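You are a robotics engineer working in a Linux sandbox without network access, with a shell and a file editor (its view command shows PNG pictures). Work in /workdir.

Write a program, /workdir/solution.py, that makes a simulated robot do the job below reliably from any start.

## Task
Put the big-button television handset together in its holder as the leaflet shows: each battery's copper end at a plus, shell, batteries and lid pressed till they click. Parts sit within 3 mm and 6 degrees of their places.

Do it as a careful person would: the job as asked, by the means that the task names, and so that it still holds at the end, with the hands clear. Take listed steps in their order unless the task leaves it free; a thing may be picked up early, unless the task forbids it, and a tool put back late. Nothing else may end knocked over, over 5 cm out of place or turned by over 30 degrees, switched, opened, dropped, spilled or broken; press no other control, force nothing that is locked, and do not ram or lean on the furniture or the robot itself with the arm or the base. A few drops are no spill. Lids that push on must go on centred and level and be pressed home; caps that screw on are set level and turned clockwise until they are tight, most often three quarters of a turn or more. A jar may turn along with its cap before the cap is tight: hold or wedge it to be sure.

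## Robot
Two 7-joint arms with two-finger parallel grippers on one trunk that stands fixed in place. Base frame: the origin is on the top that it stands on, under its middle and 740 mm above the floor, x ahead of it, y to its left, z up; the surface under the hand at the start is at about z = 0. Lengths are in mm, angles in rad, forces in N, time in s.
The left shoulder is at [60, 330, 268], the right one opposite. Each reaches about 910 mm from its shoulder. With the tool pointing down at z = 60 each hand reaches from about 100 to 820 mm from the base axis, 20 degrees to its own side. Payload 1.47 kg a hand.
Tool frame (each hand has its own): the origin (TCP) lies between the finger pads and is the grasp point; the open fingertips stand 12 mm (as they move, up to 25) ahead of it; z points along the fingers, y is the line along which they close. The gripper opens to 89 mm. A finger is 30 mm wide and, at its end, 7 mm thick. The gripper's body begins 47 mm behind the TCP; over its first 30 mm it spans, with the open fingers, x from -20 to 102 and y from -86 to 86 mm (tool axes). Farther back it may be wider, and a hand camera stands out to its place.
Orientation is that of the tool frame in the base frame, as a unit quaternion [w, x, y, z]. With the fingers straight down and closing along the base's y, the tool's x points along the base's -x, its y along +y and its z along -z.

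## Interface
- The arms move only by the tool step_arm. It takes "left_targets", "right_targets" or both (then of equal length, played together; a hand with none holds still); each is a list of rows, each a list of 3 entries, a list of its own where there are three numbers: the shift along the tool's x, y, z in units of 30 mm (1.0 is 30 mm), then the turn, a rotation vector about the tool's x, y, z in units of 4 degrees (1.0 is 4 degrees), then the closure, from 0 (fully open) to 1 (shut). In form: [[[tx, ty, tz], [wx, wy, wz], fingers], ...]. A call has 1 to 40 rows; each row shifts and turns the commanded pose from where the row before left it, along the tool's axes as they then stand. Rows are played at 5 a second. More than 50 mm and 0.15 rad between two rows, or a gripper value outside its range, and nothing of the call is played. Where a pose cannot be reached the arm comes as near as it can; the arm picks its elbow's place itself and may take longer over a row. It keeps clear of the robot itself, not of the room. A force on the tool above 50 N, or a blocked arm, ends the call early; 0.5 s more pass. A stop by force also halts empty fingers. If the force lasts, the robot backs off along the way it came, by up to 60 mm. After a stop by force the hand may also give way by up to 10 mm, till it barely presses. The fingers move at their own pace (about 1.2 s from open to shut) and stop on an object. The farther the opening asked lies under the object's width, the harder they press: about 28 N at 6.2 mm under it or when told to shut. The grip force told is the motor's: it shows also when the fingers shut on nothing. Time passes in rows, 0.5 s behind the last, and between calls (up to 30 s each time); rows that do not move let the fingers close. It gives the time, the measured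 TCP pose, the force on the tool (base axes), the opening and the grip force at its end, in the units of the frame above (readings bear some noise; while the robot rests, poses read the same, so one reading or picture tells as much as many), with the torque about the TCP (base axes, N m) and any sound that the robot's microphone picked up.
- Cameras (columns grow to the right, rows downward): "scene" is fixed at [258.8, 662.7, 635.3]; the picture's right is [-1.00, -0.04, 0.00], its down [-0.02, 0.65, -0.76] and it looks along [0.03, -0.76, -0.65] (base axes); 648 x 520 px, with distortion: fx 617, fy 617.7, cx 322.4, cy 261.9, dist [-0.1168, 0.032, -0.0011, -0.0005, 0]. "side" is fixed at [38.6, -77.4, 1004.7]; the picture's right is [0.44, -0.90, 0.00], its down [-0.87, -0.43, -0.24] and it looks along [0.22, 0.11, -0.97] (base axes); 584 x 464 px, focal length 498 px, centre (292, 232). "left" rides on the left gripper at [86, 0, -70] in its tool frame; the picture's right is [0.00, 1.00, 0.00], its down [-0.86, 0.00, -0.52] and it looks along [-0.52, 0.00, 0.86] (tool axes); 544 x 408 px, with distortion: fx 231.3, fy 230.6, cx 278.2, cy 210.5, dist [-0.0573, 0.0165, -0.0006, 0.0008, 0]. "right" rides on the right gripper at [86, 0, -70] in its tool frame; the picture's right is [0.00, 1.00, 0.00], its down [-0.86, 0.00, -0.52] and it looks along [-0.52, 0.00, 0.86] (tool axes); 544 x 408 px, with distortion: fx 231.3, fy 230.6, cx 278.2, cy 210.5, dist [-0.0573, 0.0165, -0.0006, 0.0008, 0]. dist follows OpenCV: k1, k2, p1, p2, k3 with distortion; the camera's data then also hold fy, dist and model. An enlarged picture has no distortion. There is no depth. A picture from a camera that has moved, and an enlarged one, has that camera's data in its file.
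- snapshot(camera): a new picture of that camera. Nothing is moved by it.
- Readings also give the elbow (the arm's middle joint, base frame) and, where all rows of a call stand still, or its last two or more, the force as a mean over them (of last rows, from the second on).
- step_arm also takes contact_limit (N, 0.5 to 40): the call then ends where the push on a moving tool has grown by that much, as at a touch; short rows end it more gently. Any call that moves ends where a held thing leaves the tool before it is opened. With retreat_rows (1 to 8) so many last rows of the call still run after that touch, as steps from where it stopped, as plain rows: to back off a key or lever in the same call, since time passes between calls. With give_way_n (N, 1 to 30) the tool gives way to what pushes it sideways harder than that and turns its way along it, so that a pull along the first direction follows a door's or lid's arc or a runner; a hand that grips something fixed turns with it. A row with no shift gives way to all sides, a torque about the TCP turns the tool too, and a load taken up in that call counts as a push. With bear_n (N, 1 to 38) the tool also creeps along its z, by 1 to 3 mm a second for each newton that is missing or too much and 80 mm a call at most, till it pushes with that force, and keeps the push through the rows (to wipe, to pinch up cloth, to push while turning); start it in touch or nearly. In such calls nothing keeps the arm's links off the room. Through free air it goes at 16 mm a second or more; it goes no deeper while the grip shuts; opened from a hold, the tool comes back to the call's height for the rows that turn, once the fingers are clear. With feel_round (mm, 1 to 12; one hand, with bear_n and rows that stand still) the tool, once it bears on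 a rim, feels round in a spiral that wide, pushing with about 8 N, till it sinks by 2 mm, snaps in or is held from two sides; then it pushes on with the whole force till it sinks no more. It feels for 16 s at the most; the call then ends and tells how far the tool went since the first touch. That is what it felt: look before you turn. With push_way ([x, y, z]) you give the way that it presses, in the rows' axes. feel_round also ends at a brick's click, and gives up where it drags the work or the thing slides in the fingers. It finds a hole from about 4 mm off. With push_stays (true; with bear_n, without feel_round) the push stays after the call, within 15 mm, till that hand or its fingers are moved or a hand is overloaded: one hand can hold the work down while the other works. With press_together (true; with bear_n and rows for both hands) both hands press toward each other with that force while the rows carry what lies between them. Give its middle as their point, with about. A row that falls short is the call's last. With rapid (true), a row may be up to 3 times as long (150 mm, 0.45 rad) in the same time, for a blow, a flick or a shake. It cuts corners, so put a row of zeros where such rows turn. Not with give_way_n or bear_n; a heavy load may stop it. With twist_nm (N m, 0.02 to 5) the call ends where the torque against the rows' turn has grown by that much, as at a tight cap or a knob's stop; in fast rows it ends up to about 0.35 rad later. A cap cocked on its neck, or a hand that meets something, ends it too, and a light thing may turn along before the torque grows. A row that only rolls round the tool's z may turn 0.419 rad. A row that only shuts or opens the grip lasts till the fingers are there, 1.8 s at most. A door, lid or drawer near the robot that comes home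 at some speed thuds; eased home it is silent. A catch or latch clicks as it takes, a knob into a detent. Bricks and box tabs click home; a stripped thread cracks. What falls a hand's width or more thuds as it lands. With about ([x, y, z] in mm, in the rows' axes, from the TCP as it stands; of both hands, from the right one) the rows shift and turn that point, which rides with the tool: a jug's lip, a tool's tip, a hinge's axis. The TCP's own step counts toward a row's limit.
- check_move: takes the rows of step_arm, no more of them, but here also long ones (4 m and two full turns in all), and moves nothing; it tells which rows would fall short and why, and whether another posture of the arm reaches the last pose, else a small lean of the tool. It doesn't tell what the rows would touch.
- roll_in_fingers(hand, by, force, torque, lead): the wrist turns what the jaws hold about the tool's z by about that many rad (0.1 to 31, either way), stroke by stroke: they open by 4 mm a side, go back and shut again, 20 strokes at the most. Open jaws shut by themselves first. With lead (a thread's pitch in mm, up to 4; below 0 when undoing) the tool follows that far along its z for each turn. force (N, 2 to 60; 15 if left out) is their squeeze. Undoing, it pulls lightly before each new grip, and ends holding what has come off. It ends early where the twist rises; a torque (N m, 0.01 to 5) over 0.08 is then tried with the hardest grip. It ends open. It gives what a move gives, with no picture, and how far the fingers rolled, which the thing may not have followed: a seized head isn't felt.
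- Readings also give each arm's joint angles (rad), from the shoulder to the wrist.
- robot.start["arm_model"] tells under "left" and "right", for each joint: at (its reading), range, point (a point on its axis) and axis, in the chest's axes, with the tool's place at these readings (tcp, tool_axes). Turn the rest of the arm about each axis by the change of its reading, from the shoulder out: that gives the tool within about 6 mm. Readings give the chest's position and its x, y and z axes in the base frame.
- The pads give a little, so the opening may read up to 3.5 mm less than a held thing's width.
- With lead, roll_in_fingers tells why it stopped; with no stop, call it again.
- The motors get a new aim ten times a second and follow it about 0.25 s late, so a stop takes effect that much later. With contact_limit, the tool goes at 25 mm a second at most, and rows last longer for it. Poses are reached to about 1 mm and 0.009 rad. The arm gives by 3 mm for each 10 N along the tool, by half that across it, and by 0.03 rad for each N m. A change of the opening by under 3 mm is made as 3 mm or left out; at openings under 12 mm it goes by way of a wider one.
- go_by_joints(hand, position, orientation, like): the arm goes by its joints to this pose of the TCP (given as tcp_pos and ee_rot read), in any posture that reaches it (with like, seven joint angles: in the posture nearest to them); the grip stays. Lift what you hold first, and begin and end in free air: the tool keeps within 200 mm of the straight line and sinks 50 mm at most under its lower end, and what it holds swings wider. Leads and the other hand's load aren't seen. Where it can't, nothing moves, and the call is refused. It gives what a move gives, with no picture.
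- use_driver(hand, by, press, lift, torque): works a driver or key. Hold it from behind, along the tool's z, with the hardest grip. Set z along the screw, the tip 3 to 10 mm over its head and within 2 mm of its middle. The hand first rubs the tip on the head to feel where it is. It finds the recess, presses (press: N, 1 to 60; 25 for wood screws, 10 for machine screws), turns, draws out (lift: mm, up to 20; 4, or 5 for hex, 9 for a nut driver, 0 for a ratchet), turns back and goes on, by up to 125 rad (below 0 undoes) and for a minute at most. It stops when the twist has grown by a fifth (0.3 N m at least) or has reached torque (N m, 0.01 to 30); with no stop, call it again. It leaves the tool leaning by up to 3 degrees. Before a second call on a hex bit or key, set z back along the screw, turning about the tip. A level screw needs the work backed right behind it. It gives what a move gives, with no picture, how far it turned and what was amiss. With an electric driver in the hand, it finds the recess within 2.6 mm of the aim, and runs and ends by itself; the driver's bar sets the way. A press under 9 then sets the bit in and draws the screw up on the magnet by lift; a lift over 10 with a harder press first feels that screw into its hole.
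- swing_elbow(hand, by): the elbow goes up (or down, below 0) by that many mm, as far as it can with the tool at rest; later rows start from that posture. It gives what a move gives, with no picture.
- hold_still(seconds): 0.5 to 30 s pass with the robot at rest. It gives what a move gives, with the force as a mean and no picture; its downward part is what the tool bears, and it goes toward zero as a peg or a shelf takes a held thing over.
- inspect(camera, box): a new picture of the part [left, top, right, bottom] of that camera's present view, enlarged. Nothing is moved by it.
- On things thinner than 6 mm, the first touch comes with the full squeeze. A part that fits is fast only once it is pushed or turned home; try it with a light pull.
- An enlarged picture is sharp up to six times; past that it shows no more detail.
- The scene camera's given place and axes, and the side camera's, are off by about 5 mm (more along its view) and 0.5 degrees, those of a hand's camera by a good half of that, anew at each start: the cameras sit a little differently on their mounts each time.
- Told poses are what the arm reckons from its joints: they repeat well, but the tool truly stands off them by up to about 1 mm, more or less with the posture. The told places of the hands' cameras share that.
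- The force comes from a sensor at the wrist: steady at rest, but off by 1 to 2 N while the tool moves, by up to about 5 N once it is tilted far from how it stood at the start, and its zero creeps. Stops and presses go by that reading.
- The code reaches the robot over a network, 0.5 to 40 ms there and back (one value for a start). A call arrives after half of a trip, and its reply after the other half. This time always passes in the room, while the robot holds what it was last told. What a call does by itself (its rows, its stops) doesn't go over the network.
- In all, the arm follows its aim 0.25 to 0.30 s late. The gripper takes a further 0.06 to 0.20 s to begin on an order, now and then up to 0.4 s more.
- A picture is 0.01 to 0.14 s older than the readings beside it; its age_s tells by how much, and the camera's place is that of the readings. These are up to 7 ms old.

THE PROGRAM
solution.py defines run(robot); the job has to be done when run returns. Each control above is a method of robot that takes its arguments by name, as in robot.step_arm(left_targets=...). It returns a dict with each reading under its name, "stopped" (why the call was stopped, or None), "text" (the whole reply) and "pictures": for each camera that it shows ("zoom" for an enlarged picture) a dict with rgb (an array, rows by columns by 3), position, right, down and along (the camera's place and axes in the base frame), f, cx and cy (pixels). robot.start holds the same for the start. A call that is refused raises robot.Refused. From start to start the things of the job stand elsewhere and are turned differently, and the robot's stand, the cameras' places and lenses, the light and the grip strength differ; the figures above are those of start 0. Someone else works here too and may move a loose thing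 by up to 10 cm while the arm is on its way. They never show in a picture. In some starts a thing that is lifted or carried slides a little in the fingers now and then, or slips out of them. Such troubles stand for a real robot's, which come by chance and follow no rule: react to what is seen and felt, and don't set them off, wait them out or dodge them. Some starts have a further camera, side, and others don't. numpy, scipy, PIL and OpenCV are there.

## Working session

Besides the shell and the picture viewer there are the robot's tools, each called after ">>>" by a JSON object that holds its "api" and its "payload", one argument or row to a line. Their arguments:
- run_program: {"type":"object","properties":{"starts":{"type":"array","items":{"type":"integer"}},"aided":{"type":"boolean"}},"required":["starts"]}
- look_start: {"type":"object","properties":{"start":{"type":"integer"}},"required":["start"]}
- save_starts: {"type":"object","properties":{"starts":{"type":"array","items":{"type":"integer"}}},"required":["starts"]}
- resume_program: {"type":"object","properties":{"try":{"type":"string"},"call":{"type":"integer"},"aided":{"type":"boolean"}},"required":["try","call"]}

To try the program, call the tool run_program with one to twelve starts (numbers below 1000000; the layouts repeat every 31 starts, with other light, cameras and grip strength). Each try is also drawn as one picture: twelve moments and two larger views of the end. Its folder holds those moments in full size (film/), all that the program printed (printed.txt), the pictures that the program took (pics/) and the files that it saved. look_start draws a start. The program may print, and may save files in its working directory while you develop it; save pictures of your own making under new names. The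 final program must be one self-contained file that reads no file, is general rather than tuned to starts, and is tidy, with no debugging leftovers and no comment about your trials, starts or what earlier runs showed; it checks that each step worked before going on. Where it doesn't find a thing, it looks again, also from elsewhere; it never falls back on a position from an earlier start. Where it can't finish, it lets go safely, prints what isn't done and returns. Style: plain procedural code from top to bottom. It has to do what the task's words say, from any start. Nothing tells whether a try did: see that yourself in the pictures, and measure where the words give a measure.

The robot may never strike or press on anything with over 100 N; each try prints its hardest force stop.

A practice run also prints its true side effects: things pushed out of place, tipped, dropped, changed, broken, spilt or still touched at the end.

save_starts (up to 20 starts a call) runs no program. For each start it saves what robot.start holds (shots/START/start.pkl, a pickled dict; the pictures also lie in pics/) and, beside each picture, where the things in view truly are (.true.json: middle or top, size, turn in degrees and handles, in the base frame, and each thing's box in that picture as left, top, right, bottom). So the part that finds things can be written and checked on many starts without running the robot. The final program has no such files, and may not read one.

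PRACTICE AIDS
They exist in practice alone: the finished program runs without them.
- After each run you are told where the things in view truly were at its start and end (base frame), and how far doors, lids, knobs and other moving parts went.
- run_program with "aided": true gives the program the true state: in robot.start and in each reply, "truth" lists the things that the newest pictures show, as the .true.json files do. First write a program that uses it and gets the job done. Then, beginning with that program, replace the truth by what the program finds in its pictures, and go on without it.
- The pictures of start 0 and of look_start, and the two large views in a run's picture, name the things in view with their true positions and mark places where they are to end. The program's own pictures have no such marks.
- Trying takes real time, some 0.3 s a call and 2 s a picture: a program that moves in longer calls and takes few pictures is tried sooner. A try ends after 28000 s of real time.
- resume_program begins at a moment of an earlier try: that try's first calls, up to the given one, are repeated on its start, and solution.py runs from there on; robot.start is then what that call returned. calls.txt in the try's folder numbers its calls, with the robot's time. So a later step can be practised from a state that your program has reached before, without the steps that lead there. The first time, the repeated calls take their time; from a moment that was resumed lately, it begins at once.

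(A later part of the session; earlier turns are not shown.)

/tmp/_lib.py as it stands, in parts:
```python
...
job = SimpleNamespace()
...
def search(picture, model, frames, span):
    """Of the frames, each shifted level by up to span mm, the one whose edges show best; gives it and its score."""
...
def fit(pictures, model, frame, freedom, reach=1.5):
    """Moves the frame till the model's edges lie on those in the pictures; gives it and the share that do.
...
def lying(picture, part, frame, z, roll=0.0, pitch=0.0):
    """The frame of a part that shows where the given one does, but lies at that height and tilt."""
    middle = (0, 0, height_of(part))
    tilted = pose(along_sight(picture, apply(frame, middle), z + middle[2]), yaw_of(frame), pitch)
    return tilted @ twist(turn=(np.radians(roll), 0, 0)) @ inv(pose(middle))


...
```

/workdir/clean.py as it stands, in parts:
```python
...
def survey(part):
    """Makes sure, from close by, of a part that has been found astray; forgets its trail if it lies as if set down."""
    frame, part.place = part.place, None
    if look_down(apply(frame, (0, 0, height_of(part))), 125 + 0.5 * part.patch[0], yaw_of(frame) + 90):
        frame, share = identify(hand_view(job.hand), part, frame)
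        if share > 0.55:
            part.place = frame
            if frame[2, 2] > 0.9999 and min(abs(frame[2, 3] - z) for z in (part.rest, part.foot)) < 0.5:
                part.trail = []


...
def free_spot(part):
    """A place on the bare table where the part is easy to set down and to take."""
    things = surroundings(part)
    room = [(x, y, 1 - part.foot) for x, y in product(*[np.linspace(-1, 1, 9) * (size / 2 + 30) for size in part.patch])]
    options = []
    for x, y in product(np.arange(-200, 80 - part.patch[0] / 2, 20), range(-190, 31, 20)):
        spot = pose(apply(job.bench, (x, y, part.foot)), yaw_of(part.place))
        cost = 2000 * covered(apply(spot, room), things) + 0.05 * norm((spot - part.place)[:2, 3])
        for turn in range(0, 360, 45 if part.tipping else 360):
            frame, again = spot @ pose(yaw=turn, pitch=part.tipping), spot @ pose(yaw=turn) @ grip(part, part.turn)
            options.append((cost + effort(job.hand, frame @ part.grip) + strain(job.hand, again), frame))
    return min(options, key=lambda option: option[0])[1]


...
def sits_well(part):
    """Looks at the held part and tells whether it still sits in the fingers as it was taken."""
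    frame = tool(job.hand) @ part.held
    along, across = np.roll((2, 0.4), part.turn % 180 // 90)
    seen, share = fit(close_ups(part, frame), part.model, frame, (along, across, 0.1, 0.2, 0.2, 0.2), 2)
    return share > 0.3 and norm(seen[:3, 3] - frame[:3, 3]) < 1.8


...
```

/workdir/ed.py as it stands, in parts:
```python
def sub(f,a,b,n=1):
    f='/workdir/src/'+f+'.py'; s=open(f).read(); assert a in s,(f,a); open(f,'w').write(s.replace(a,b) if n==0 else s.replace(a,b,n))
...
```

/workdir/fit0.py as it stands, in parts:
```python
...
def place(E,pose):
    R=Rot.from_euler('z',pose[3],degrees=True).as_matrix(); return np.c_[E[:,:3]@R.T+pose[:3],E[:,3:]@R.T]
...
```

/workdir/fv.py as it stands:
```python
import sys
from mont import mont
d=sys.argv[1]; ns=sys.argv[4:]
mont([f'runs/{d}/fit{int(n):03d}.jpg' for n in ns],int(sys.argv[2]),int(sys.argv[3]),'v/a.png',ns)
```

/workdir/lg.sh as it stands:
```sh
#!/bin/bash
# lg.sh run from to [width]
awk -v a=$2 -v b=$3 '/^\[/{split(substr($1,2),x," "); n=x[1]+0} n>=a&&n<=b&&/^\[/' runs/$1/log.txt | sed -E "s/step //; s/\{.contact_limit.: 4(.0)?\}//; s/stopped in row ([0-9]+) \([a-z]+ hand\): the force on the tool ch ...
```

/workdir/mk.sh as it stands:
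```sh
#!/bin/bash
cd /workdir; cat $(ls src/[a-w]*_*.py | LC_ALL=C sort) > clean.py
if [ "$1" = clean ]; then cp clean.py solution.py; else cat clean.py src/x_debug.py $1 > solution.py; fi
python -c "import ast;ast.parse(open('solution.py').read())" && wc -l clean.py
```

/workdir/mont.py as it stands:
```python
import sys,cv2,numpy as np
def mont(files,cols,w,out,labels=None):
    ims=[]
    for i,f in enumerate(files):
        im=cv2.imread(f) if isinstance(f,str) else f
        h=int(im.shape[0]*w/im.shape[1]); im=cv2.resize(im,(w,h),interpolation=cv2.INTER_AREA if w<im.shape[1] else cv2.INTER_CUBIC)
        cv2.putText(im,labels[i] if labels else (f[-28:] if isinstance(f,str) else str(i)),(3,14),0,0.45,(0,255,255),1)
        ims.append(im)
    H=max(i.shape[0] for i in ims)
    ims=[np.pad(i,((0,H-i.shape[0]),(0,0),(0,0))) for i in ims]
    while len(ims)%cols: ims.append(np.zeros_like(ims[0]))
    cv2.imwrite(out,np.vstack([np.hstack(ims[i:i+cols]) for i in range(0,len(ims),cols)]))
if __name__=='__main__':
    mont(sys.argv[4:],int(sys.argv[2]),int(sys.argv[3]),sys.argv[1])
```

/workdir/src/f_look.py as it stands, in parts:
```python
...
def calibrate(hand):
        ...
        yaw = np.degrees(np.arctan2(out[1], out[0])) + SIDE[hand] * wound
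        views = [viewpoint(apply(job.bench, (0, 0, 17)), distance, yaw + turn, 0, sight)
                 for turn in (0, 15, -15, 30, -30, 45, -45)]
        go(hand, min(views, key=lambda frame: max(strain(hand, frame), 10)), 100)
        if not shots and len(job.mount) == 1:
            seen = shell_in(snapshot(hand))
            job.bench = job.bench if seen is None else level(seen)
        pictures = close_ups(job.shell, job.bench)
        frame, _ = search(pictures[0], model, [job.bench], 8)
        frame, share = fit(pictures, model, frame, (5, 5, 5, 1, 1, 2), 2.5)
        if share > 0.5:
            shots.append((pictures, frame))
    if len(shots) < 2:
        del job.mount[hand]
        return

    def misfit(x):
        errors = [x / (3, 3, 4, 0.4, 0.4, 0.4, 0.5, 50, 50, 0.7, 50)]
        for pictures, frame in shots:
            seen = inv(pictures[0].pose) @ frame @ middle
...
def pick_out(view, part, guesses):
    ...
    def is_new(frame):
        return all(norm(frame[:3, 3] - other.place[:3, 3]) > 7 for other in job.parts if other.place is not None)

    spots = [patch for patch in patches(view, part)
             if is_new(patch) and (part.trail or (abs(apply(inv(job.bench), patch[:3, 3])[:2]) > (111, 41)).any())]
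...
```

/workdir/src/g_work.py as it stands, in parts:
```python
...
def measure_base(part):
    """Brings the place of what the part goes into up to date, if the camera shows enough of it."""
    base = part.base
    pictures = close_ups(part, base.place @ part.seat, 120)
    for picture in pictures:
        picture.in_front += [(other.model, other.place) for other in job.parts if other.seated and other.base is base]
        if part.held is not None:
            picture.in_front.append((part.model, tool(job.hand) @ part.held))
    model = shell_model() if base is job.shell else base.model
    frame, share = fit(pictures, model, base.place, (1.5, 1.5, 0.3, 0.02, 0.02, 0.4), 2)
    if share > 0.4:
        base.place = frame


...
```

```bash
cd /workdir; cp -r src src_026; grep -h "calibrate shell" runs/*/log.txt | awk '{print $6}' | sort -n | uniq -c | tr '\n' ' ' | sed 's/  */ /g'; python - <<'E'
from ed import *
sub('src/f_look.py','''        frame, _ = search(pictures[0], model, [job.bench], 8)
        frame, share = fit(pictures, model, frame, (5, 5, 5, 1, 1, 2), 2.5)
        if share > 0.5:
''','''        frame, _ = search(pictures[0], model, [lying(pictures[0], job.shell, job.bench, z) for z in (-7, 0, 7)], 8)
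        for _ in range(2):
            frame, share = fit(pictures, model, frame, (5, 5, 5, 1, 1, 2), 2.5)
        if share > 0.6:
''')
sub('src/f_look.py','''        return all(norm(frame[:3, 3] - other.place[:3, 3]) > 7 for other in job.parts if other.place is not None)
''','''        return all(norm(frame[:3, 3] - other.place[:3, 3]) > 7 for other in job.parts
                   if other.place is not None and (other.model is part.model or not other.seated))
''')
sub('src/g_work.py','(1.5, 1.5, 0.3, 0.02, 0.02, 0.4), 2)','(1.5, 1.5, 0.03, 0.02, 0.02, 0.4), 2)')
E
cat ed.py; ./mk.sh
```

```text
 1 0.20 1 0.21 1 0.23 2 0.24 1 0.30 1 0.32 1 0.34 1 0.40 1 0.42 1 0.43 1 0.57 2 0.59 2 0.60 2 0.64 1 0.65 1 0.66 2 0.67 5 0.68 2 0.69 7 0.70 7 0.71 9 0.72 5 0.73 5 0.74 13 0.75 9 0.76 6 0.77 7 0.78 9 0.79 8 0.80 13 0.81 4 0.82 11 0.83 7 0.84 7 0.85 11 0.86 9 0.87 11 0.88 8 0.89 17 0.90 16 0.91 18 0.92 26 0.93 21 0.94 9 0.95 8 0.96 3 0.97 3 0.98 def sub(f,a,b,n=1):
    f='/workdir/src/'+f+'.py'; s=open(f).read(); assert a in s,(f,a); open(f,'w').write(s.replace(a,b) if n==0 else s.replace(a,b,n))
def cut(f,a,b,new):
    f='/workdir/src/'+f+'.py'; s=open(f).read(); i=s.index(a); j=s.index(b,i+1) if b else len(s); open(f,'w').write(s[:i]+new+s[j:])
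1253 clean.pyTraceback (most recent call last):
  File "<stdin>", line 2, in <module>
  File "/workdir/ed.py", line 2, in sub
    f='/workdir/src/'+f+'.py'; s=open(f).read(); assert a in s,(f,a); open(f,'w').write(s.replace(a,b) if n==0 else s.replace(a,b,n))
                                 ~~~~^^^
FileNotFoundError: [Errno 2] No such file or directory: '/workdir/src/src/f_look.py.py'
```

```bash
cd /workdir; python - <<'E'
from ed import *
sub('f_look','''        frame, _ = search(pictures[0], model, [job.bench], 8)
        frame, share = fit(pictures, model, frame, (5, 5, 5, 1, 1, 2), 2.5)
        if share > 0.5:
''','''        frame, _ = search(pictures[0], model, [lying(pictures[0], job.shell, job.bench, z) for z in (-7, 0, 7)], 8)
        for _ in range(2):
            frame, share = fit(pictures, model, frame, (5, 5, 5, 1, 1, 2), 2.5)
        if share > 0.55:
''')
sub('f_look','''        return all(norm(frame[:3, 3] - other.place[:3, 3]) > 7 for other in job.parts if other.place is not None)
''','''        return all(norm(frame[:3, 3] - other.place[:3, 3]) > 7 for other in job.parts
                   if other.place is not None and (other.model is part.model or not other.seated))
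''')
sub('g_work','(1.5, 1.5, 0.3, 0.02, 0.02, 0.4), 2)','(1.5, 1.5, 0.03, 0.02, 0.02, 0.4), 2)')
E
./mk.sh; grep -H "calibrate shell 0.[2-6]" runs/*/log.txt | cut -c1-130; for r in 026_start14 026_start28 021_start6 021_start9 026_start13; do echo $r; grep -B7 -A1 "FAILED \(grasp\|sits_well\)" runs/$r/log.txt | sed -E "s/step //; s/\{.contact_limit.: 4(.0)?\}//; s/stopped in row ([0-9]+) \([a-z]+ hand\): the force on the tool changed.*/TOUCH \1/; s/\/assem[a-z]*//; s/ +/ /g; s/J[-0-9.,]+//" | cut -c1-160; done
```

```text
1255 clean.py
runs/009_start0/log.txt:[10 8s] fit#4 calibrate shell 0.64 (0.64,2.02,4.44 y0.11 t-0.0,0.2) d (0.62,-2.98,4.44 y0.11 t-0.0,0.2)
runs/011_start0/log.txt:[10 8s] fit#4 calibrate shell 0.64 (0.52,1.70,4.19 y0.04 t0.1,0.1) d (0.50,-2.30,4.19 y0.04 t0.1,0.1)
runs/012_start5/log.txt:[10 10s] fit#4 calibrate shell 0.67 (-1.22,-2.41,-0.37 y-0.00 t-0.2,0.1) d (-0.22,0.59,-0.37 y-0.00 t-0.2,
runs/012_start5/log.txt:[13 14s] fit#5 calibrate shell 0.68 (-4.68,-0.60,-0.78 y-0.03 t0.1,0.0) d (-0.68,-0.60,-0.78 y-0.03 t0.1,0
runs/012_start8/log.txt:[10 10s] fit#4 calibrate shell 0.68 (-3.99,0.06,-1.22 y-0.07 t-0.1,0.2) d (-0.99,0.08,-1.22 y-0.07 t-0.1,0
runs/012_start8/log.txt:[254 311s] fit#86 calibrate shell 0.21 (8.73,-0.57,0.98 y-0.10 t-0.1,-0.7) d (0.73,-0.57,0.98 y-0.10 t-0.1
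runs/012_start8/log.txt:[257 314s] fit#87 calibrate shell 0.20 (8.11,-0.79,0.16 y-0.10 t-0.3,0.6) d (0.11,0.21,0.16 y-0.10 t-0.3,0
runs/012_start8/log.txt:[260 318s] fit#88 calibrate shell 0.24 (7.81,3.90,2.13 y-0.23 t-0.5,-0.1) d (0.81,1.90,2.13 y-0.23 t-0.5,-
runs/012_start8/log.txt:[263 320s] fit#89 calibrate shell 0.30 (-11.86,-1.49,3.76 y-0.28 t0.5,-0.1) d (-3.86,-1.49,3.76 y-0.28 t0.
runs/013_start17/log.txt:[14 19s] fit#5 calibrate shell 0.59 (-3.93,0.37,-5.07 y0.01 t0.4,-0.3) d (-3.93,0.37,-5.07 y0.01 t0.4,-0.
runs/013_start2/log.txt:[10 10s] fit#4 calibrate shell 0.42 (-3.55,0.88,1.17 y0.01 t-1.4,-0.2) d (1.45,-0.10,1.17 y0.01 t-1.4,-0.2
runs/013_start4/log.txt:[10 9s] fit#4 calibrate shell 0.34 (-1.30,-2.39,0.90 y0.21 t-0.5,0.1) d (1.69,0.62,0.90 y0.21 t-0.5,0.1)
runs/013_start6/log.txt:[25 27s] fit#10 calibrate shell 0.66 (2.83,-1.12,-0.86 y0.04 t-0.1,-0.1) d (-0.17,0.87,-0.86 y0.04 t-0.1,-
runs/013_start6/log.txt:[28 31s] fit#11 calibrate shell 0.68 (0.58,-2.10,-0.82 y0.02 t-0.1,-0.0) d (-0.43,-0.10,-0.82 y0.02 t-0.1,
runs/016_start2/log.txt:[12 11s] fit#4 calibrate shell 0.40 (-4.22,0.55,1.53 y-0.07 t-1.0,-0.3) d (1.78,-0.43,1.53 y-0.07 t-1.0,-0
runs/017_start26/log.txt:[11 9s] fit#4 calibrate shell 0.23 (3.58,-4.64,-0.22 y-0.14 t0.1,-1.6) d (-0.40,-0.62,-0.22 y-0.14 t0.1,-
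runs/017_start26/log.txt:[14 13s] fit#5 calibrate shell 0.24 (8.64,2.29,0.37 y0.15 t0.3,-0.2) d (0.63,0.33,0.37 y0.15 t0.3,-0.2)
runs/018_start15/log.txt:[11 13s] fit#4 calibrate shell 0.59 (-1.91,1.06,3.55 y0.18 t0.0,0.3) d (1.09,-1.94,3.55 y0.18 t0.0,0.3)
runs/018_start16/log.txt:[29 35s] fit#11 calibrate shell 0.69 (-0.37,1.51,-0.01 y-0.58 t-0.3,0.2) d (-0.37,-0.49,-0.01 y-0.58 t-0.
runs/019_start15/log.txt:[11 13s] fit#4 calibrate shell 0.60 (-1.81,0.98,3.42 y0.31 t-0.1,0.4) d (1.19,-2.02,3.42 y0.31 t-0.1,0.4)
runs/020_start15/log.txt:[11 13s] fit#4 calibrate shell 0.60 (-1.86,0.76,3.57 y0.24 t-0.1,0.3) d (1.13,-2.25,3.57 y0.24 t-0.1,0.3)
runs/021_start2/log.txt:[12 11s] fit#4 calibrate shell 0.43 (-3.92,0.76,1.36 y-0.01 t-1.2,-0.5) d (1.08,-0.22,1.36 y-0.01 t-1.2,-0
runs/021_start6/log.txt:[27 30s] fit#10 calibrate shell 0.68 (3.04,-1.01,-0.70 y-0.19 t0.0,-0.1) d (0.04,0.00,-0.70 y-0.19 t0.0,-0
runs/021_start6/log.txt:[30 34s] fit#11 calibrate shell 0.68 (0.74,-2.00,-0.64 y-0.24 t-0.1,-0.0) d (-0.26,-1.00,-0.64 y-0.24 t-0.
runs/026_start13/log.txt:[15 17s] fit#6 calibrate shell 0.32 (2.45,-0.38,-2.60 y-0.09 t-1.0,-0.3) d (-1.55,-0.36,-2.60 y-0.09 t-1.
runs/026_start13/log.txt:[27 32s] fit#9 calibrate shell 0.67 (1.35,-1.04,-1.07 y-0.23 t0.1,-0.0) d (0.35,0.96,-1.07 y-0.23 t0.1,-0
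runs/026_start13/log.txt:[31 36s] fit#10 calibrate shell 0.69 (-0.25,-1.73,-0.86 y-0.30 t0.0,-0.1) d (-0.25,-0.73,-0.86 y-0.30 t0.
runs/026_start18/log.txt:[26 34s] fit#8 calibrate shell 0.65 (-3.11,-2.05,5.52 y0.37 t-0.5,1.0) d (-1.11,-2.05,5.52 y0.37 t-0.5,1.
runs/026_start18/log.txt:[30 39s] fit#9 calibrate shell 0.57 (-3.99,1.60,3.80 y-0.71 t-1.0,-1.8) d (2.01,0.60,3.80 y-0.71 t-1.0,-1
026_start14
[286 311s] plus -0.2996371
[287 311s] ==== plan first battery right 270 (35, 0, 0) (169.37,-104.90,13.22 y150.46 t0.0,-0.0)
[288 317s] r go/hover 26 (-49.33,-7.22,92.48 y-89.98 t-0.0,0.0) F [-0.1 -0.4 -0.3] o 59.8  
[289 317s] fit#86 measure_base BACK 0.89 (-0.46,0.71,22.98 y-0.09 t0.0,-0.0) d (-0.55,0.12,-0.13 y0.04 t0.0,0.0)
[290 324s] r go/hover 32 (176.33,-93.48,65.88 y60.61 t35.0,0.1) F [-0.7 0.1 -0.8] o 63.9  
[291 324s] fit#87 locate BATTERY 0.79 (169.47,-105.01,13.23 y150.78 t-0.0,-0.0) d (-0.14,0.05,0.00 y0.32 t-0.0,0.0)
[292 328s] r creep/grasp 14 (177.24,-90.48,35.08 y60.61 t35.0,0.1) F [-0.9 0.1 -1.1] o 50.7  TOUCH 12
[292 328s] !!!! FAILED grasp first battery
[293 329s] r set_opening/let_go/pick_ 1 (177.34,-90.48,35.08 y60.61 t35.0,0.1) F [-0.8 -0.2 -1.3] o 58.8  
--
[316 366s] fit#92 measure_base BACK 0.95 (0.13,0.73,23.05 y-0.05 t0.0,-0.0) d (0.59,0.02,0.08 y0.04 t0.0,-0.0)
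[317 371s] r go/hover 21 (-0.30,-110.80,61.78 y150.99 t-0.1,-0.2) F [ 0.4 -0.1 -0.6] o 30.9  
[318 371s] fit#93 locate BATTERY 0.68 (-0.61,-112.00,5.21 y152.17 t-0.0,0.0) d (-0.24,1.57,-0.04 y1.26 t-0.0,0.0)
[319 375s] r creep/grasp 14 (-0.40,-111.70,26.98 y152.17 t0.1,0.1) F [ 0. -0.3 -0.3] o 17.7  
[320 376s] r set_opening/holding/gras 1 (-0.50,-111.70,27.08 y152.17 t0.1,0.1) F [0.1 0. 0.1] o 10.5  
[321 381s] r go/put_in 24 (-49.03,-6.12,74.28 y0.23 t-0.0,0.0) F [ 0.4 0. -0.7] o 9.9  
[322 381s] fit#94 sits_well BATTERY 0.27 (-49.08,-6.16,52.51 y0.12 t-0.0,-0.0) d (-0.14,-0.04,-0.00 y-0.11 t-0.0,-0.0)
[322 381s] !!!! FAILED sits_well first battery
[323 383s] r set_opening/holding/set_ 1 (-49.03,-6.12,74.38 y0.31 t-0.0,0.0) F [ 0.4 0. -0.5] o 9.9  
026_start28
[258 314s] fit#88 measure_base BACK 0.80 (0.27,-0.50,22.72 y-0.10 t-0.0,0.0) d (0.70,0.09,0.17 y0.14 t-0.0,-0.0)
[259 319s] r go/hover 19 (252.02,59.62,62.37 y-50.61 t0.1,0.0) F [ 0.3 0.3 -0.3] o 30.8  
[260 319s] fit#89 locate BATTERY 0.67 (252.02,61.75,5.20 y-50.11 t-0.0,0.0) d (-1.49,1.66,-0.02 y0.48 t-0.0,0.0)
[261 322s] r creep/grasp 13 (252.31,61.32,27.87 y-49.99 t-0.0,0.0) F [0.3 0.1 0.1] o 17.6  
[262 324s] r set_opening/holding/gras 1 (252.21,61.32,27.87 y-49.99 t0.1,0.0) F [ 0.2 0.2 -0.1] o 10.3  
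[263 329s] r go/put_in 22 (-49.46,6.82,75.17 y-179.87 t0.2,-0.2) F [ 0.3 0. -0.3] o 10.3  
[264 329s] fit#90 sits_well BATTERY 0.49 (-50.95,6.63,52.49 y-179.87 t-0.3,-0.2) d (2.11,0.29,-0.01 y-0.00 t-0.0,-0.0)
[264 329s] !!!! FAILED sits_well second battery
[265 330s] r set_opening/holding/set_ 1 (-49.56,6.72,75.07 y-179.87 t0.2,-0.2) F [ 0.2 -0.1 -0.3] o 10.3  
021_start6
[235 296s] r slide/lift/press_home 4 (-51.09,-5.71,90.32 y-0.02 t-0.0,0.0) F [-0.2 0. -0.1] o 0.0  
[235 296s] ==== plan second battery right 180 (0, 0, 0) (190.67,-112.23,5.26 y108.43 t0.0,0.0)
[236 297s] r go/hover 2 (-50.12,7.50,93.82 y-0.02 t-0.0,0.0) F [-0.4 0.3 0.2] o 50.4  
[237 297s] fit#87 measure_base BACK 0.92 (-0.41,0.32,22.83 y-0.10 t-0.0,0.0) d (0.08,-0.02,0.06 y-0.06 t0.0,0.0)
[238 300s] r go/hover 11 (191.08,-112.10,61.82 y-71.55 t0.1,-0.1) F [-0.1 0.4 0. ] o 30.8  
[239 300s] fit#88 locate BATTERY 0.64 (190.64,-112.03,5.28 y108.18 t0.0,0.0) d (0.20,-0.03,0.02 y-0.25 t0.0,-0.0)
[240 303s] r creep/grasp 13 (190.18,-111.90,32.92 y-72.02 t-0.1,-0.0) F [-0.3 0.2 0.3] o 17.6  TOUCH 11
[240 303s] !!!! FAILED grasp second battery
[241 304s] r set_opening/let_go/pick_ 1 (190.18,-111.90,32.82 y-72.02 t-0.1,-0.0) F [-0.1 0. 0.1] o 25.6  
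021_start9
[267 342s] r slide/lift/press_home 4 (-49.54,-6.72,90.60 y-0.67 t-0.1,0.1) F [-0.2 0. -0.6] o 0.0  
[267 342s] ==== plan second battery right 270 (0, 0, 0) (186.76,-61.75,13.34 y0.73 t-0.0,-0.0)
[268 345s] r go/hover 13 (-49.67,8.48,93.20 y90.08 t-0.1,0.2) F [-0.3 0.1 -0.4] o 59.5  
[269 345s] fit#91 measure_base BACK 0.90 (-0.31,0.61,23.21 y-0.02 t0.0,-0.0) d (-0.06,-0.12,-0.04 y0.04 t0.0,-0.0)
[270 351s] r go/hover 25 (186.80,-61.13,68.70 y-88.78 t-0.3,0.1) F [-0.2 0.4 -0.2] o 63.7  
[271 351s] fit#92 locate BATTERY 0.78 (186.67,-62.23,13.33 y0.93 t-0.0,-0.0) d (-0.10,-0.48,-0.01 y0.20 t0.0,-0.0)
[272 354s] r creep/grasp 13 (186.70,-61.23,35.60 y-88.78 t-0.3,-0.0) F [-0.3 0.1 0.1] o 50.4  TOUCH 13
[272 354s] !!!! FAILED grasp second battery
[273 355s] r set_opening/let_go/pick_ 1 (186.70,-61.23,35.50 y-88.78 t-0.3,-0.0) F [ 0. -0.1 -0.5] o 58.5  
026_start13
```

```bash
cd /workdir; ./lg.sh 021_start6 235 275 150; echo; ./lg.sh 021_start9 267 300 150; rm -f v/a.png; python fv.py 021_start6 3 600 88 89 90; cp v/a.png v/b.png; rm v/a.png; python fv.py 026_start14 3 600 87 94 93
```

```text
[235 296s] r slide/lift/press_home 4 (-51.09,-5.71,90.32 y-0.02 t-0.0,0.0) F [-0.2 0. -0.1] o 0.0 J0.9,0.1,-0.0 
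[235 296s] ==== plan second battery right 180 (0, 0, 0) (190.67,-112.23,5.26 y108.43 t0.0,0.0)
[236 297s] r go/hover 2 (-50.12,7.50,93.82 y-0.02 t-0.0,0.0) F [-0.4 0.3 0.2] o 50.4 J0.9,0.2,-0.0 
[237 297s] fit#87 measure_base BACK 0.92 (-0.41,0.32,22.83 y-0.10 t-0.0,0.0) d (0.08,-0.02,0.06 y-0.06 t0.0,0.0)
[238 300s] r go/hover 11 (191.08,-112.10,61.82 y-71.55 t0.1,-0.1) F [-0.1 0.4 0. ] o 30.8 J0.5,-0.7,-0.0 
[239 300s] fit#88 locate BATTERY 0.64 (190.64,-112.03,5.28 y108.18 t0.0,0.0) d (0.20,-0.03,0.02 y-0.25 t0.0,-0.0)
[240 303s] r creep/grasp 13 (190.18,-111.90,32.92 y-72.02 t-0.1,-0.0) F [-0.3 0.2 0.3] o 17.6 J0.7,-0.5,-0.3 TOUCH 11
[240 303s] !!!! FAILED grasp second battery
[241 304s] r set_opening/let_go/pick_ 1 (190.18,-111.90,32.82 y-72.02 t-0.1,-0.0) F [-0.1 0. 0.1] o 25.6 J0.7,-0.5,-0.3 
[242 306s] r slide/lift/let_go 4 (190.38,-112.40,63.42 y-71.91 t-0.0,0.0) F [-0.1 -0.1 -0.1] o 25.6 J0.7,-0.7,-0.3 
[243 312s] r go/look_down 27 (190.54,-56.80,163.02 y90.24 t14.9,0.1) F [-0.8 -0.1 0.4] o 88.8 J1.5,-0.9,-1.0 
[245 312s] fit#89 identify* BATTERY 0.88 (190.10,-112.03,3.29 y108.42 t5.3,0.2) d (1.69,0.24,-1.98 y-0.65 t5.3,0.2)
[245 312s] fit#90 identify* BATTERY 0.65 (193.40,-122.03,3.15 y-71.67 t2.6,0.0) d (-1.15,-0.39,-2.11 y-0.74 t2.6,0.0)
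[246 316s] swin r straighten/go/look_down 0 (190.44,-57.10,162.72 y90.14 t14.9,0.0) F [-0.8 0.1 0.4] o 88.8 J0.5,-0.5,-0.2 {'hand': 'right', 'by': 300
[247 318s] r go/look_down 8 (229.37,-67.70,55.22 y48.47 t14.9,-0.2) F [0. 0.2 0.3] o 88.8 J0.4,-0.3,-0.3 
[248 318s] fit#91 identify* BATTERY 0.86 (189.98,-111.99,4.68 y108.57 t6.2,0.2) d (-4.80,0.10,1.38 y0.16 t0.9,-0.0)
[248 318s] fit#92 identify* BATTERY 0.62 (193.21,-121.62,3.90 y-71.26 t-4.9,-0.2) d (4.98,-0.09,1.54 y0.32 t0.4,0.0)
[248 318s] ==== plan second battery right 180 (-22, 0, 0) TRAIL (189.98,-111.99,4.68 y108.57 t6.2,0.2)
[249 328s] r go/hover 32 (188.07,-105.60,64.82 y-71.30 t-15.6,-0.2) F [-0.9 -0.1 0. ] o 30.8 J0.5,-0.4,-0.1 
[250 332s] r creep/grasp 15 (187.27,-106.41,28.42 y-71.29 t-15.6,-0.1) F [-0.8 -0.6 0.3] o 17.6 J0.5,-0.2,-0.1 
[251 333s] r set_opening/holding/gras 1 (187.27,-106.41,28.42 y-71.29 t-15.6,-0.1) F [-0.8 -0.3 0. ] o 10.4 J0.5,-0.2,-0.1 
[252 334s] r set_opening/holding/set_ 1 (187.27,-106.41,28.42 y-71.29 t-15.6,-0.1) F [-0.8 -0.5 0.2] o 10.4 J0.5,-0.2,-0.1 
[253 337s] r go/set_down 12 (57.66,-101.53,42.02 y-71.43 t-21.9,0.1) F [-0.9 -0.5 0.1] o 10.4 J0.7,0.1,0.1 
[254 338s] r set_opening/holding/set_ 1 (57.86,-101.53,42.22 y-71.43 t-21.9,0.1) F [-1.2 -0.3 -0.3] o 10.4 J0.7,0.1,0.1 
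[255 340s] r creep/set_down 11 (58.15,-101.43,29.82 y-71.43 t-21.9,0.1) F [-1.7 -0.4 1. ] o 10.4 J0.7,0.1,0.1 TOUCH 9
[256 341s] r set_opening/let_go/set_d 1 (58.15,-101.43,29.72 y-71.43 t-21.9,0.1) F [-1.5 -0.2 0.2] o 18.4 J0.7,0.1,0.1 
[257 343s] r slide/lift/let_go 4 (58.16,-101.53,59.72 y-71.43 t-21.9,0.1) F [-1.3 -0.6 -0.1] o 18.4 J0.7,0.0,0.1 
[257 343s] ==== plan second battery right 180 (0, 0, 0) (60.95,-109.75,5.25 y108.57 t0.0,0.0)
[258 346s] r go/hover 14 (-50.32,8.29,93.72 y-0.02 t0.1,-0.2) F [-0.3 -0.2 -0.1] o 60.0 J0.7,0.2,0.2 
[259 346s] fit#93 measure_base BACK 0.99 (-0.25,0.48,22.89 y-0.01 t-0.0,0.0) d (0.16,0.16,0.06 y0.09 t0.0,0.0)
[260 349s] r go/hover 11 (60.98,-109.92,62.52 y-71.33 t-0.2,-0.0) F [-0.4 0.1 0.2] o 30.0 J0.7,-0.3,0.2 
[261 349s] fit#94 locate BATTERY 0.79 (61.09,-109.66,5.27 y109.18 t0.0,-0.0) d (0.04,-0.16,0.02 y0.61 t0.0,-0.0)
[262 352s] r creep/grasp 13 (60.38,-109.43,27.32 y-70.86 t-0.2,-0.0) F [0. 0.2 0.4] o 17.2 J0.6,-0.1,0.3 
[263 353s] r set_opening/holding/gras 1 (60.38,-109.43,27.22 y-70.86 t-0.2,-0.0) F [ 0. 0.2 -0.1] o 10.4 J0.6,-0.1,0.3 
[264 355s] r go/put_in 14 (5.03,-50.97,77.82 y-35.44 t0.0,-0.3) F [0.1 0.2 0. ] o 0.0 J0.7,-0.0,0.2 stopped in row 8 (right hand): the held thing left
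[264 355s] GO FAILED right (-50.12,7.69,75.19 y-0.01 t0.0,0.0) at (5.03,-50.97,77.82 y-35.44 t0.0,-0.3) [ 0.68 -0.04 0.18 2.58 0.02 0.6 -0.1 ]
[265 357s] r set_opening/holding/set_ 1 (5.03,-50.97,77.82 y-35.44 t0.0,-0.3) F [-0.2 -0.1 0. ] o 0.0 J0.7,-0.0,0.2 
[266 358s] r set_opening/holding/set_ 1 (5.03,-50.97,77.82 y-35.44 t0.0,-0.3) F [-0.2 0.1 0.1] o 0.0 J0.7,-0.0,0.2 
[267 359s] r set_opening/let_go/set_d 1 (5.03,-50.97,77.72 y-35.44 t0.0,-0.3) F [-0.2 0.1 0.1] o 18.8 J0.7,-0.0,0.2 
[268 360s] r slide/lift/let_go 4 (5.63,-50.86,107.82 y-35.44 t0.0,-0.3) F [-0.2 0.2 0.1] o 18.8 J0.7,-0.1,0.2 
[269 362s] r go/hover 6 (-50.02,8.30,93.92 y0.06 t-0.1,-0.2) F [-0.1 0. 0. ] o 34.8 J0.7,0.2,0.2 
[270 362s] fit#95 shows_seated BATTERY 0.00 (-49.75,7.69,37.15 y179.99 t0.0,-0.0) d (0.00,-0.00,0.00 y-0.00 t0.0,-0.0)
[270 362s] !!!! FAILED shows_seated second battery
[271 365s] r go/look_down 14 (-0.13,-28.88,172.82 y89.80 t0.0,0.2) F [0. 0.1 0. ] o 88.4 J0.7,-0.2,0.2 
[273 365s] fit#96 identify* BATTERY 0.90 (30.32,-79.59,3.34 y128.59 t5.4,0.8) d (1.21,-0.34,-1.93 y0.91 t5.4,0.8)
[273 365s] fit#97 identify* BATTERY 0.62 (36.71,-87.84,2.94 y-52.79 t0.4,-0.6) d (-0.77,0.37,-2.33 y-0.47 t0.4,-0.6)
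[274 371s] r go/look_down 11 (76.50,-41.68,57.02 y38.40 t14.9,0.4) F [-0.7 1.8 4.8] o 89.2 J0.6,-0.1,0.0 
[275 371s] fit#98 identify* BATTERY 0.89 (30.23,-79.93,3.93 y127.55 t1.3,0.8) d (-5.15,0.28,0.61 y-1.03 t-4.0,-0.1)
[275 371s] fit#99 identify* BATTERY 0.62 (36.36,-87.93,4.10 y-52.24 t-3.9,-0.8) d (5.17,-0.48,1.71 y-0.83 t1.5,0.0)
[275 371s] ==== plan second battery right 180 (0, 0, 0) TRAIL (30.23,-79.93,3.93 y127.55 t1.3,0.8)

[267 342s] r slide/lift/press_home 4 (-49.54,-6.72,90.60 y-0.67 t-0.1,0.1) F [-0.2 0. -0.6] o 0.0 J0.4,0.1,0.4 
[267 342s] ==== plan second battery right 270 (0, 0, 0) (186.76,-61.75,13.34 y0.73 t-0.0,-0.0)
[268 345s] r go/hover 13 (-49.67,8.48,93.20 y90.08 t-0.1,0.2) F [-0.3 0.1 -0.4] o 59.5 J0.3,0.2,0.6 
[269 345s] fit#91 measure_base BACK 0.90 (-0.31,0.61,23.21 y-0.02 t0.0,-0.0) d (-0.06,-0.12,-0.04 y0.04 t0.0,-0.0)
[270 351s] r go/hover 25 (186.80,-61.13,68.70 y-88.78 t-0.3,0.1) F [-0.2 0.4 -0.2] o 63.7 J-0.0,-0.5,0.5 
[271 351s] fit#92 locate BATTERY 0.78 (186.67,-62.23,13.33 y0.93 t-0.0,-0.0) d (-0.10,-0.48,-0.01 y0.20 t0.0,-0.0)
[272 354s] r creep/grasp 13 (186.70,-61.23,35.60 y-88.78 t-0.3,-0.0) F [-0.3 0.1 0.1] o 50.4 J-0.0,-0.3,0.6 TOUCH 13
[272 354s] !!!! FAILED grasp second battery
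[273 355s] r set_opening/let_go/pick_ 1 (186.70,-61.23,35.50 y-88.78 t-0.3,-0.0) F [ 0. -0.1 -0.5] o 58.5 J-0.0,-0.3,0.6 
[274 356s] r slide/lift/let_go 4 (187.10,-61.63,65.50 y-88.78 t-0.3,-0.0) F [ 0. 0.1 -0.6] o 58.5 J-0.0,-0.5,0.5 
[275 358s] swin r straighten/go/look_down 0 (187.00,-61.33,65.50 y-88.78 t-0.3,-0.0) F [-0.1 0.1 -0.1] o 58.5 J0.2,-0.4,0.2 {'hand': 'right', 'by': 30
[276 364s] r go/look_down 29 (186.56,-6.23,163.40 y90.07 t15.2,0.0) F [ 0. -0.2 -0.4] o 88.4 J0.8,-0.3,-0.5 
[278 364s] fit#93 identify* BATTERY 0.64 (176.86,-62.30,10.59 y179.84 t-3.0,1.4) d (-0.56,-0.38,5.24 y-0.60 t-3.0,1.4)
[278 364s] fit#94 identify* BATTERY 0.92 (187.06,-62.32,11.25 y-0.07 t2.9,0.0) d (0.75,0.29,5.90 y-0.51 t2.9,0.0)
[279 368s] r go/look_down 4 (186.90,-18.73,76.00 y89.85 t0.1,-0.3) F [-0.1 -0.1 -0.1] o 88.4 J0.8,-0.3,-0.4 
[280 368s] fit#95 identify* BATTERY 0.90 (186.95,-62.14,12.83 y-1.90 t4.9,-1.6) d (-5.03,0.18,1.59 y-1.74 t1.9,-1.7)
[280 368s] fit#96 identify* BATTERY 0.65 (176.80,-61.90,12.24 y178.65 t-4.4,1.7) d (5.20,-0.41,1.51 y-1.19 t-1.4,1.8)
[280 368s] ==== plan second battery right 180 (0, 0, 0) TRAIL (186.95,-62.14,12.83 y-1.90 t4.9,-1.6)
[281 379s] r go/hover 38 (184.90,-61.32,70.40 y178.20 t4.9,1.7) F [ 0. 0.1 -0.3] o 29.9 J-0.1,-0.5,0.7 
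[282 382s] r creep/grasp 14 (184.51,-60.42,38.40 y178.20 t4.9,1.7) F [0.2 0.1 0.4] o 17.2 J-0.2,-0.3,0.7 TOUCH 12
[283 383s] r set_opening/holding/gras 1 (184.51,-60.72,38.60 y178.20 t4.9,1.7) F [0.2 0.3 0.2] o 9.9 J-0.2,-0.3,0.7 
[284 385s] r set_opening/holding/set_ 1 (184.51,-60.72,38.60 y178.20 t4.9,1.7) F [-0.1 0.4 0.1] o 9.9 J-0.2,-0.3,0.7 
[285 386s] swin r straighten/go/set_down 0 (184.60,-61.32,38.40 y178.20 t4.9,1.7) F [-0.6 -0.3 0.7] o 9.6 J0.2,-0.3,0.3 {'hand': 'right', 'by': 300} 
[286 388s] r go/set_down 11 (59.57,-90.53,45.70 y177.95 t-0.2,-0.1) F [-0.1 0. -0.4] o 9.9 J0.3,-0.2,0.5 
[287 389s] r set_opening/holding/set_ 1 (59.67,-90.43,45.90 y177.95 t-0.2,-0.1) F [-0.1 0.1 -0.3] o 9.6 J0.3,-0.2,0.5 
[288 392s] r creep/set_down 11 (59.36,-90.73,31.20 y177.95 t-0.1,-0.1) F [-0.1 0.3 -0.6] o 9.1 J0.3,-0.1,0.6 TOUCH 9
[289 393s] r set_opening/let_go/set_d 1 (59.97,-90.13,31.30 y177.95 t-0.1,-0.1) F [-0.2 0. -0.2] o 18.7 J0.3,-0.1,0.6 
[290 394s] r slide/lift/let_go 4 (60.07,-89.73,61.60 y177.95 t-0.2,-0.1) F [-0.2 0.1 -0.5] o 18.7 J0.4,-0.2,0.5 
[290 394s] ==== plan second battery right 180 (0, 0, 0) (59.66,-90.74,5.25 y-1.90 t0.0,0.0)
[291 400s] r go/hover 25 (-49.57,7.88,94.10 y0.14 t-0.2,0.1) F [-0.3 -0.1 -0.4] o 59.5 J0.4,0.2,0.4 
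[292 400s] fit#97 measure_base BACK 0.98 (-0.22,0.79,23.17 y-0.03 t0.0,-0.0) d (0.09,0.18,-0.05 y-0.01 t0.0,0.0)
[293 406s] r go/hover 25 (59.56,-91.03,62.80 y178.27 t0.2,-0.3) F [ 0.1 0. -0.4] o 30.4 J0.3,-0.2,0.5 
[294 406s] fit#98 locate BATTERY 0.77 (60.08,-89.90,5.36 y-1.93 t0.0,0.0) d (0.38,0.86,0.11 y-0.03 t0.0,0.0)
[295 409s] r creep/grasp 14 (60.37,-89.84,28.00 y178.11 t0.2,-0.0) F [-0.2 0.3 -0.5] o 17.7 J0.3,-0.1,0.6 
[296 410s] r set_opening/holding/gras 1 (60.37,-89.84,27.90 y178.11 t0.2,-0.0) F [-0.1 0. -0.2] o 10.4 J0.3,-0.1,0.6 
[297 416s] r go/put_in 28 (-49.57,7.88,75.50 y-0.43 t0.0,0.2) F [-0.4 0.2 -0.6] o 9.9 J0.4,0.2,0.5 
[298 416s] fit#99 sits_well BATTERY 0.42 (-48.36,8.10,52.86 y179.58 t0.0,-0.2) d (-0.86,-0.17,0.00 y0.01 t0.0,-0.0)
[299 418s] r creep/lower_in 4 (-49.77,8.48,69.80 y0.14 t0.1,0.1) F [ 0.1 0.3 -0.5] o 9.9 J0.4,0.2,0.5 
[300 419s] r set_opening/let_go/put_i 1 (-49.77,8.48,69.80 y0.14 t0.1,0.1) F [-0.1 0.2 -0.4] o 18.5 J0.4,0.2,0.5 
```

View /workdir/v/b.png

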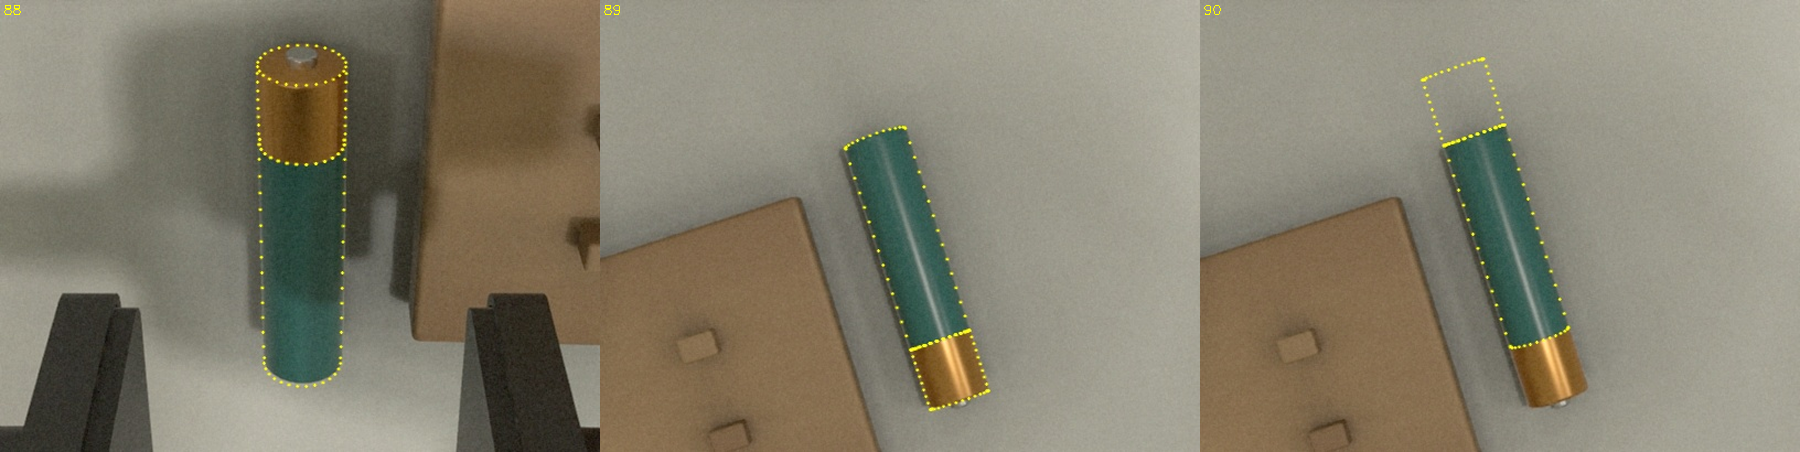

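View /workdir/v/a.png

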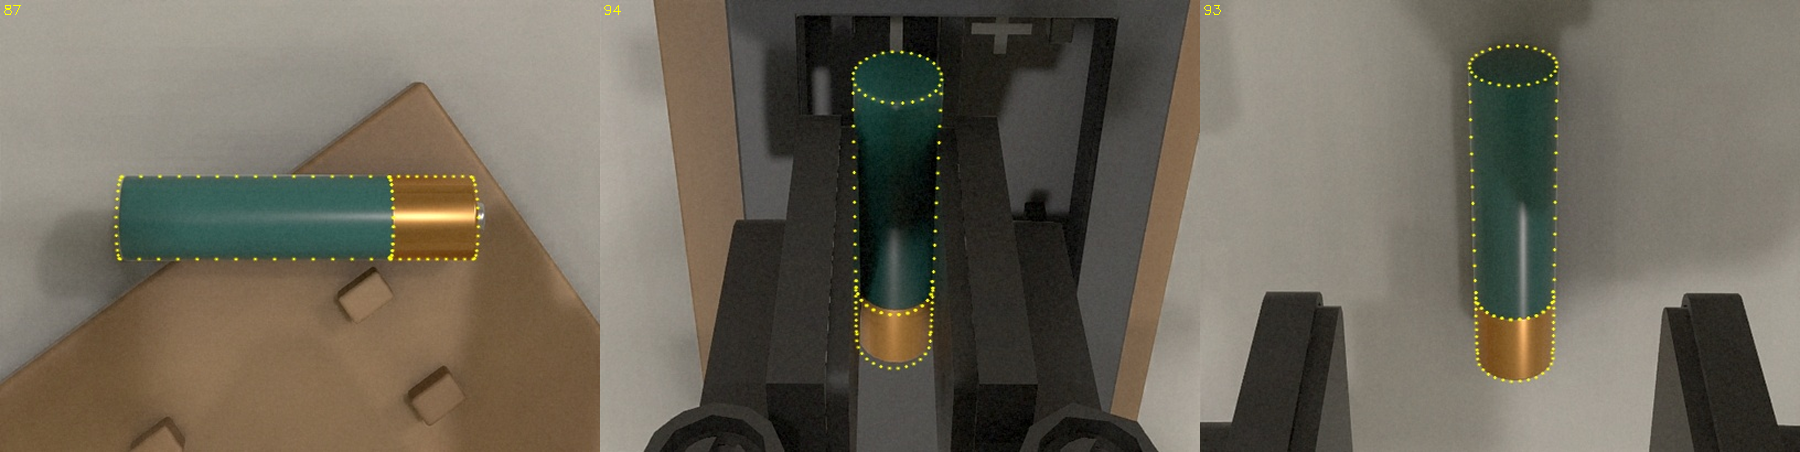

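```bash
cd /workdir; python - <<'E'
from ed import *
sub('f_look','125 + 0.5 * part.patch[0]','140 + 0.45 * part.patch[0]')
sub('g_work','return share > 0.3 and norm','return share > 0.2 and norm')
sub('g_work','''    room = [(x, y, 1 - part.foot) for x, y in product(*[np.linspace(-1, 1, 9) * (size / 2 + 30) for size in part.patch])]
''','''    room = list(product(*[np.linspace(-1, 1, 9) * (size / 2 + 30) for size in part.patch], [1 - part.foot]))
''')
E
./mk.sh
```

```text
1255 clean.py
```

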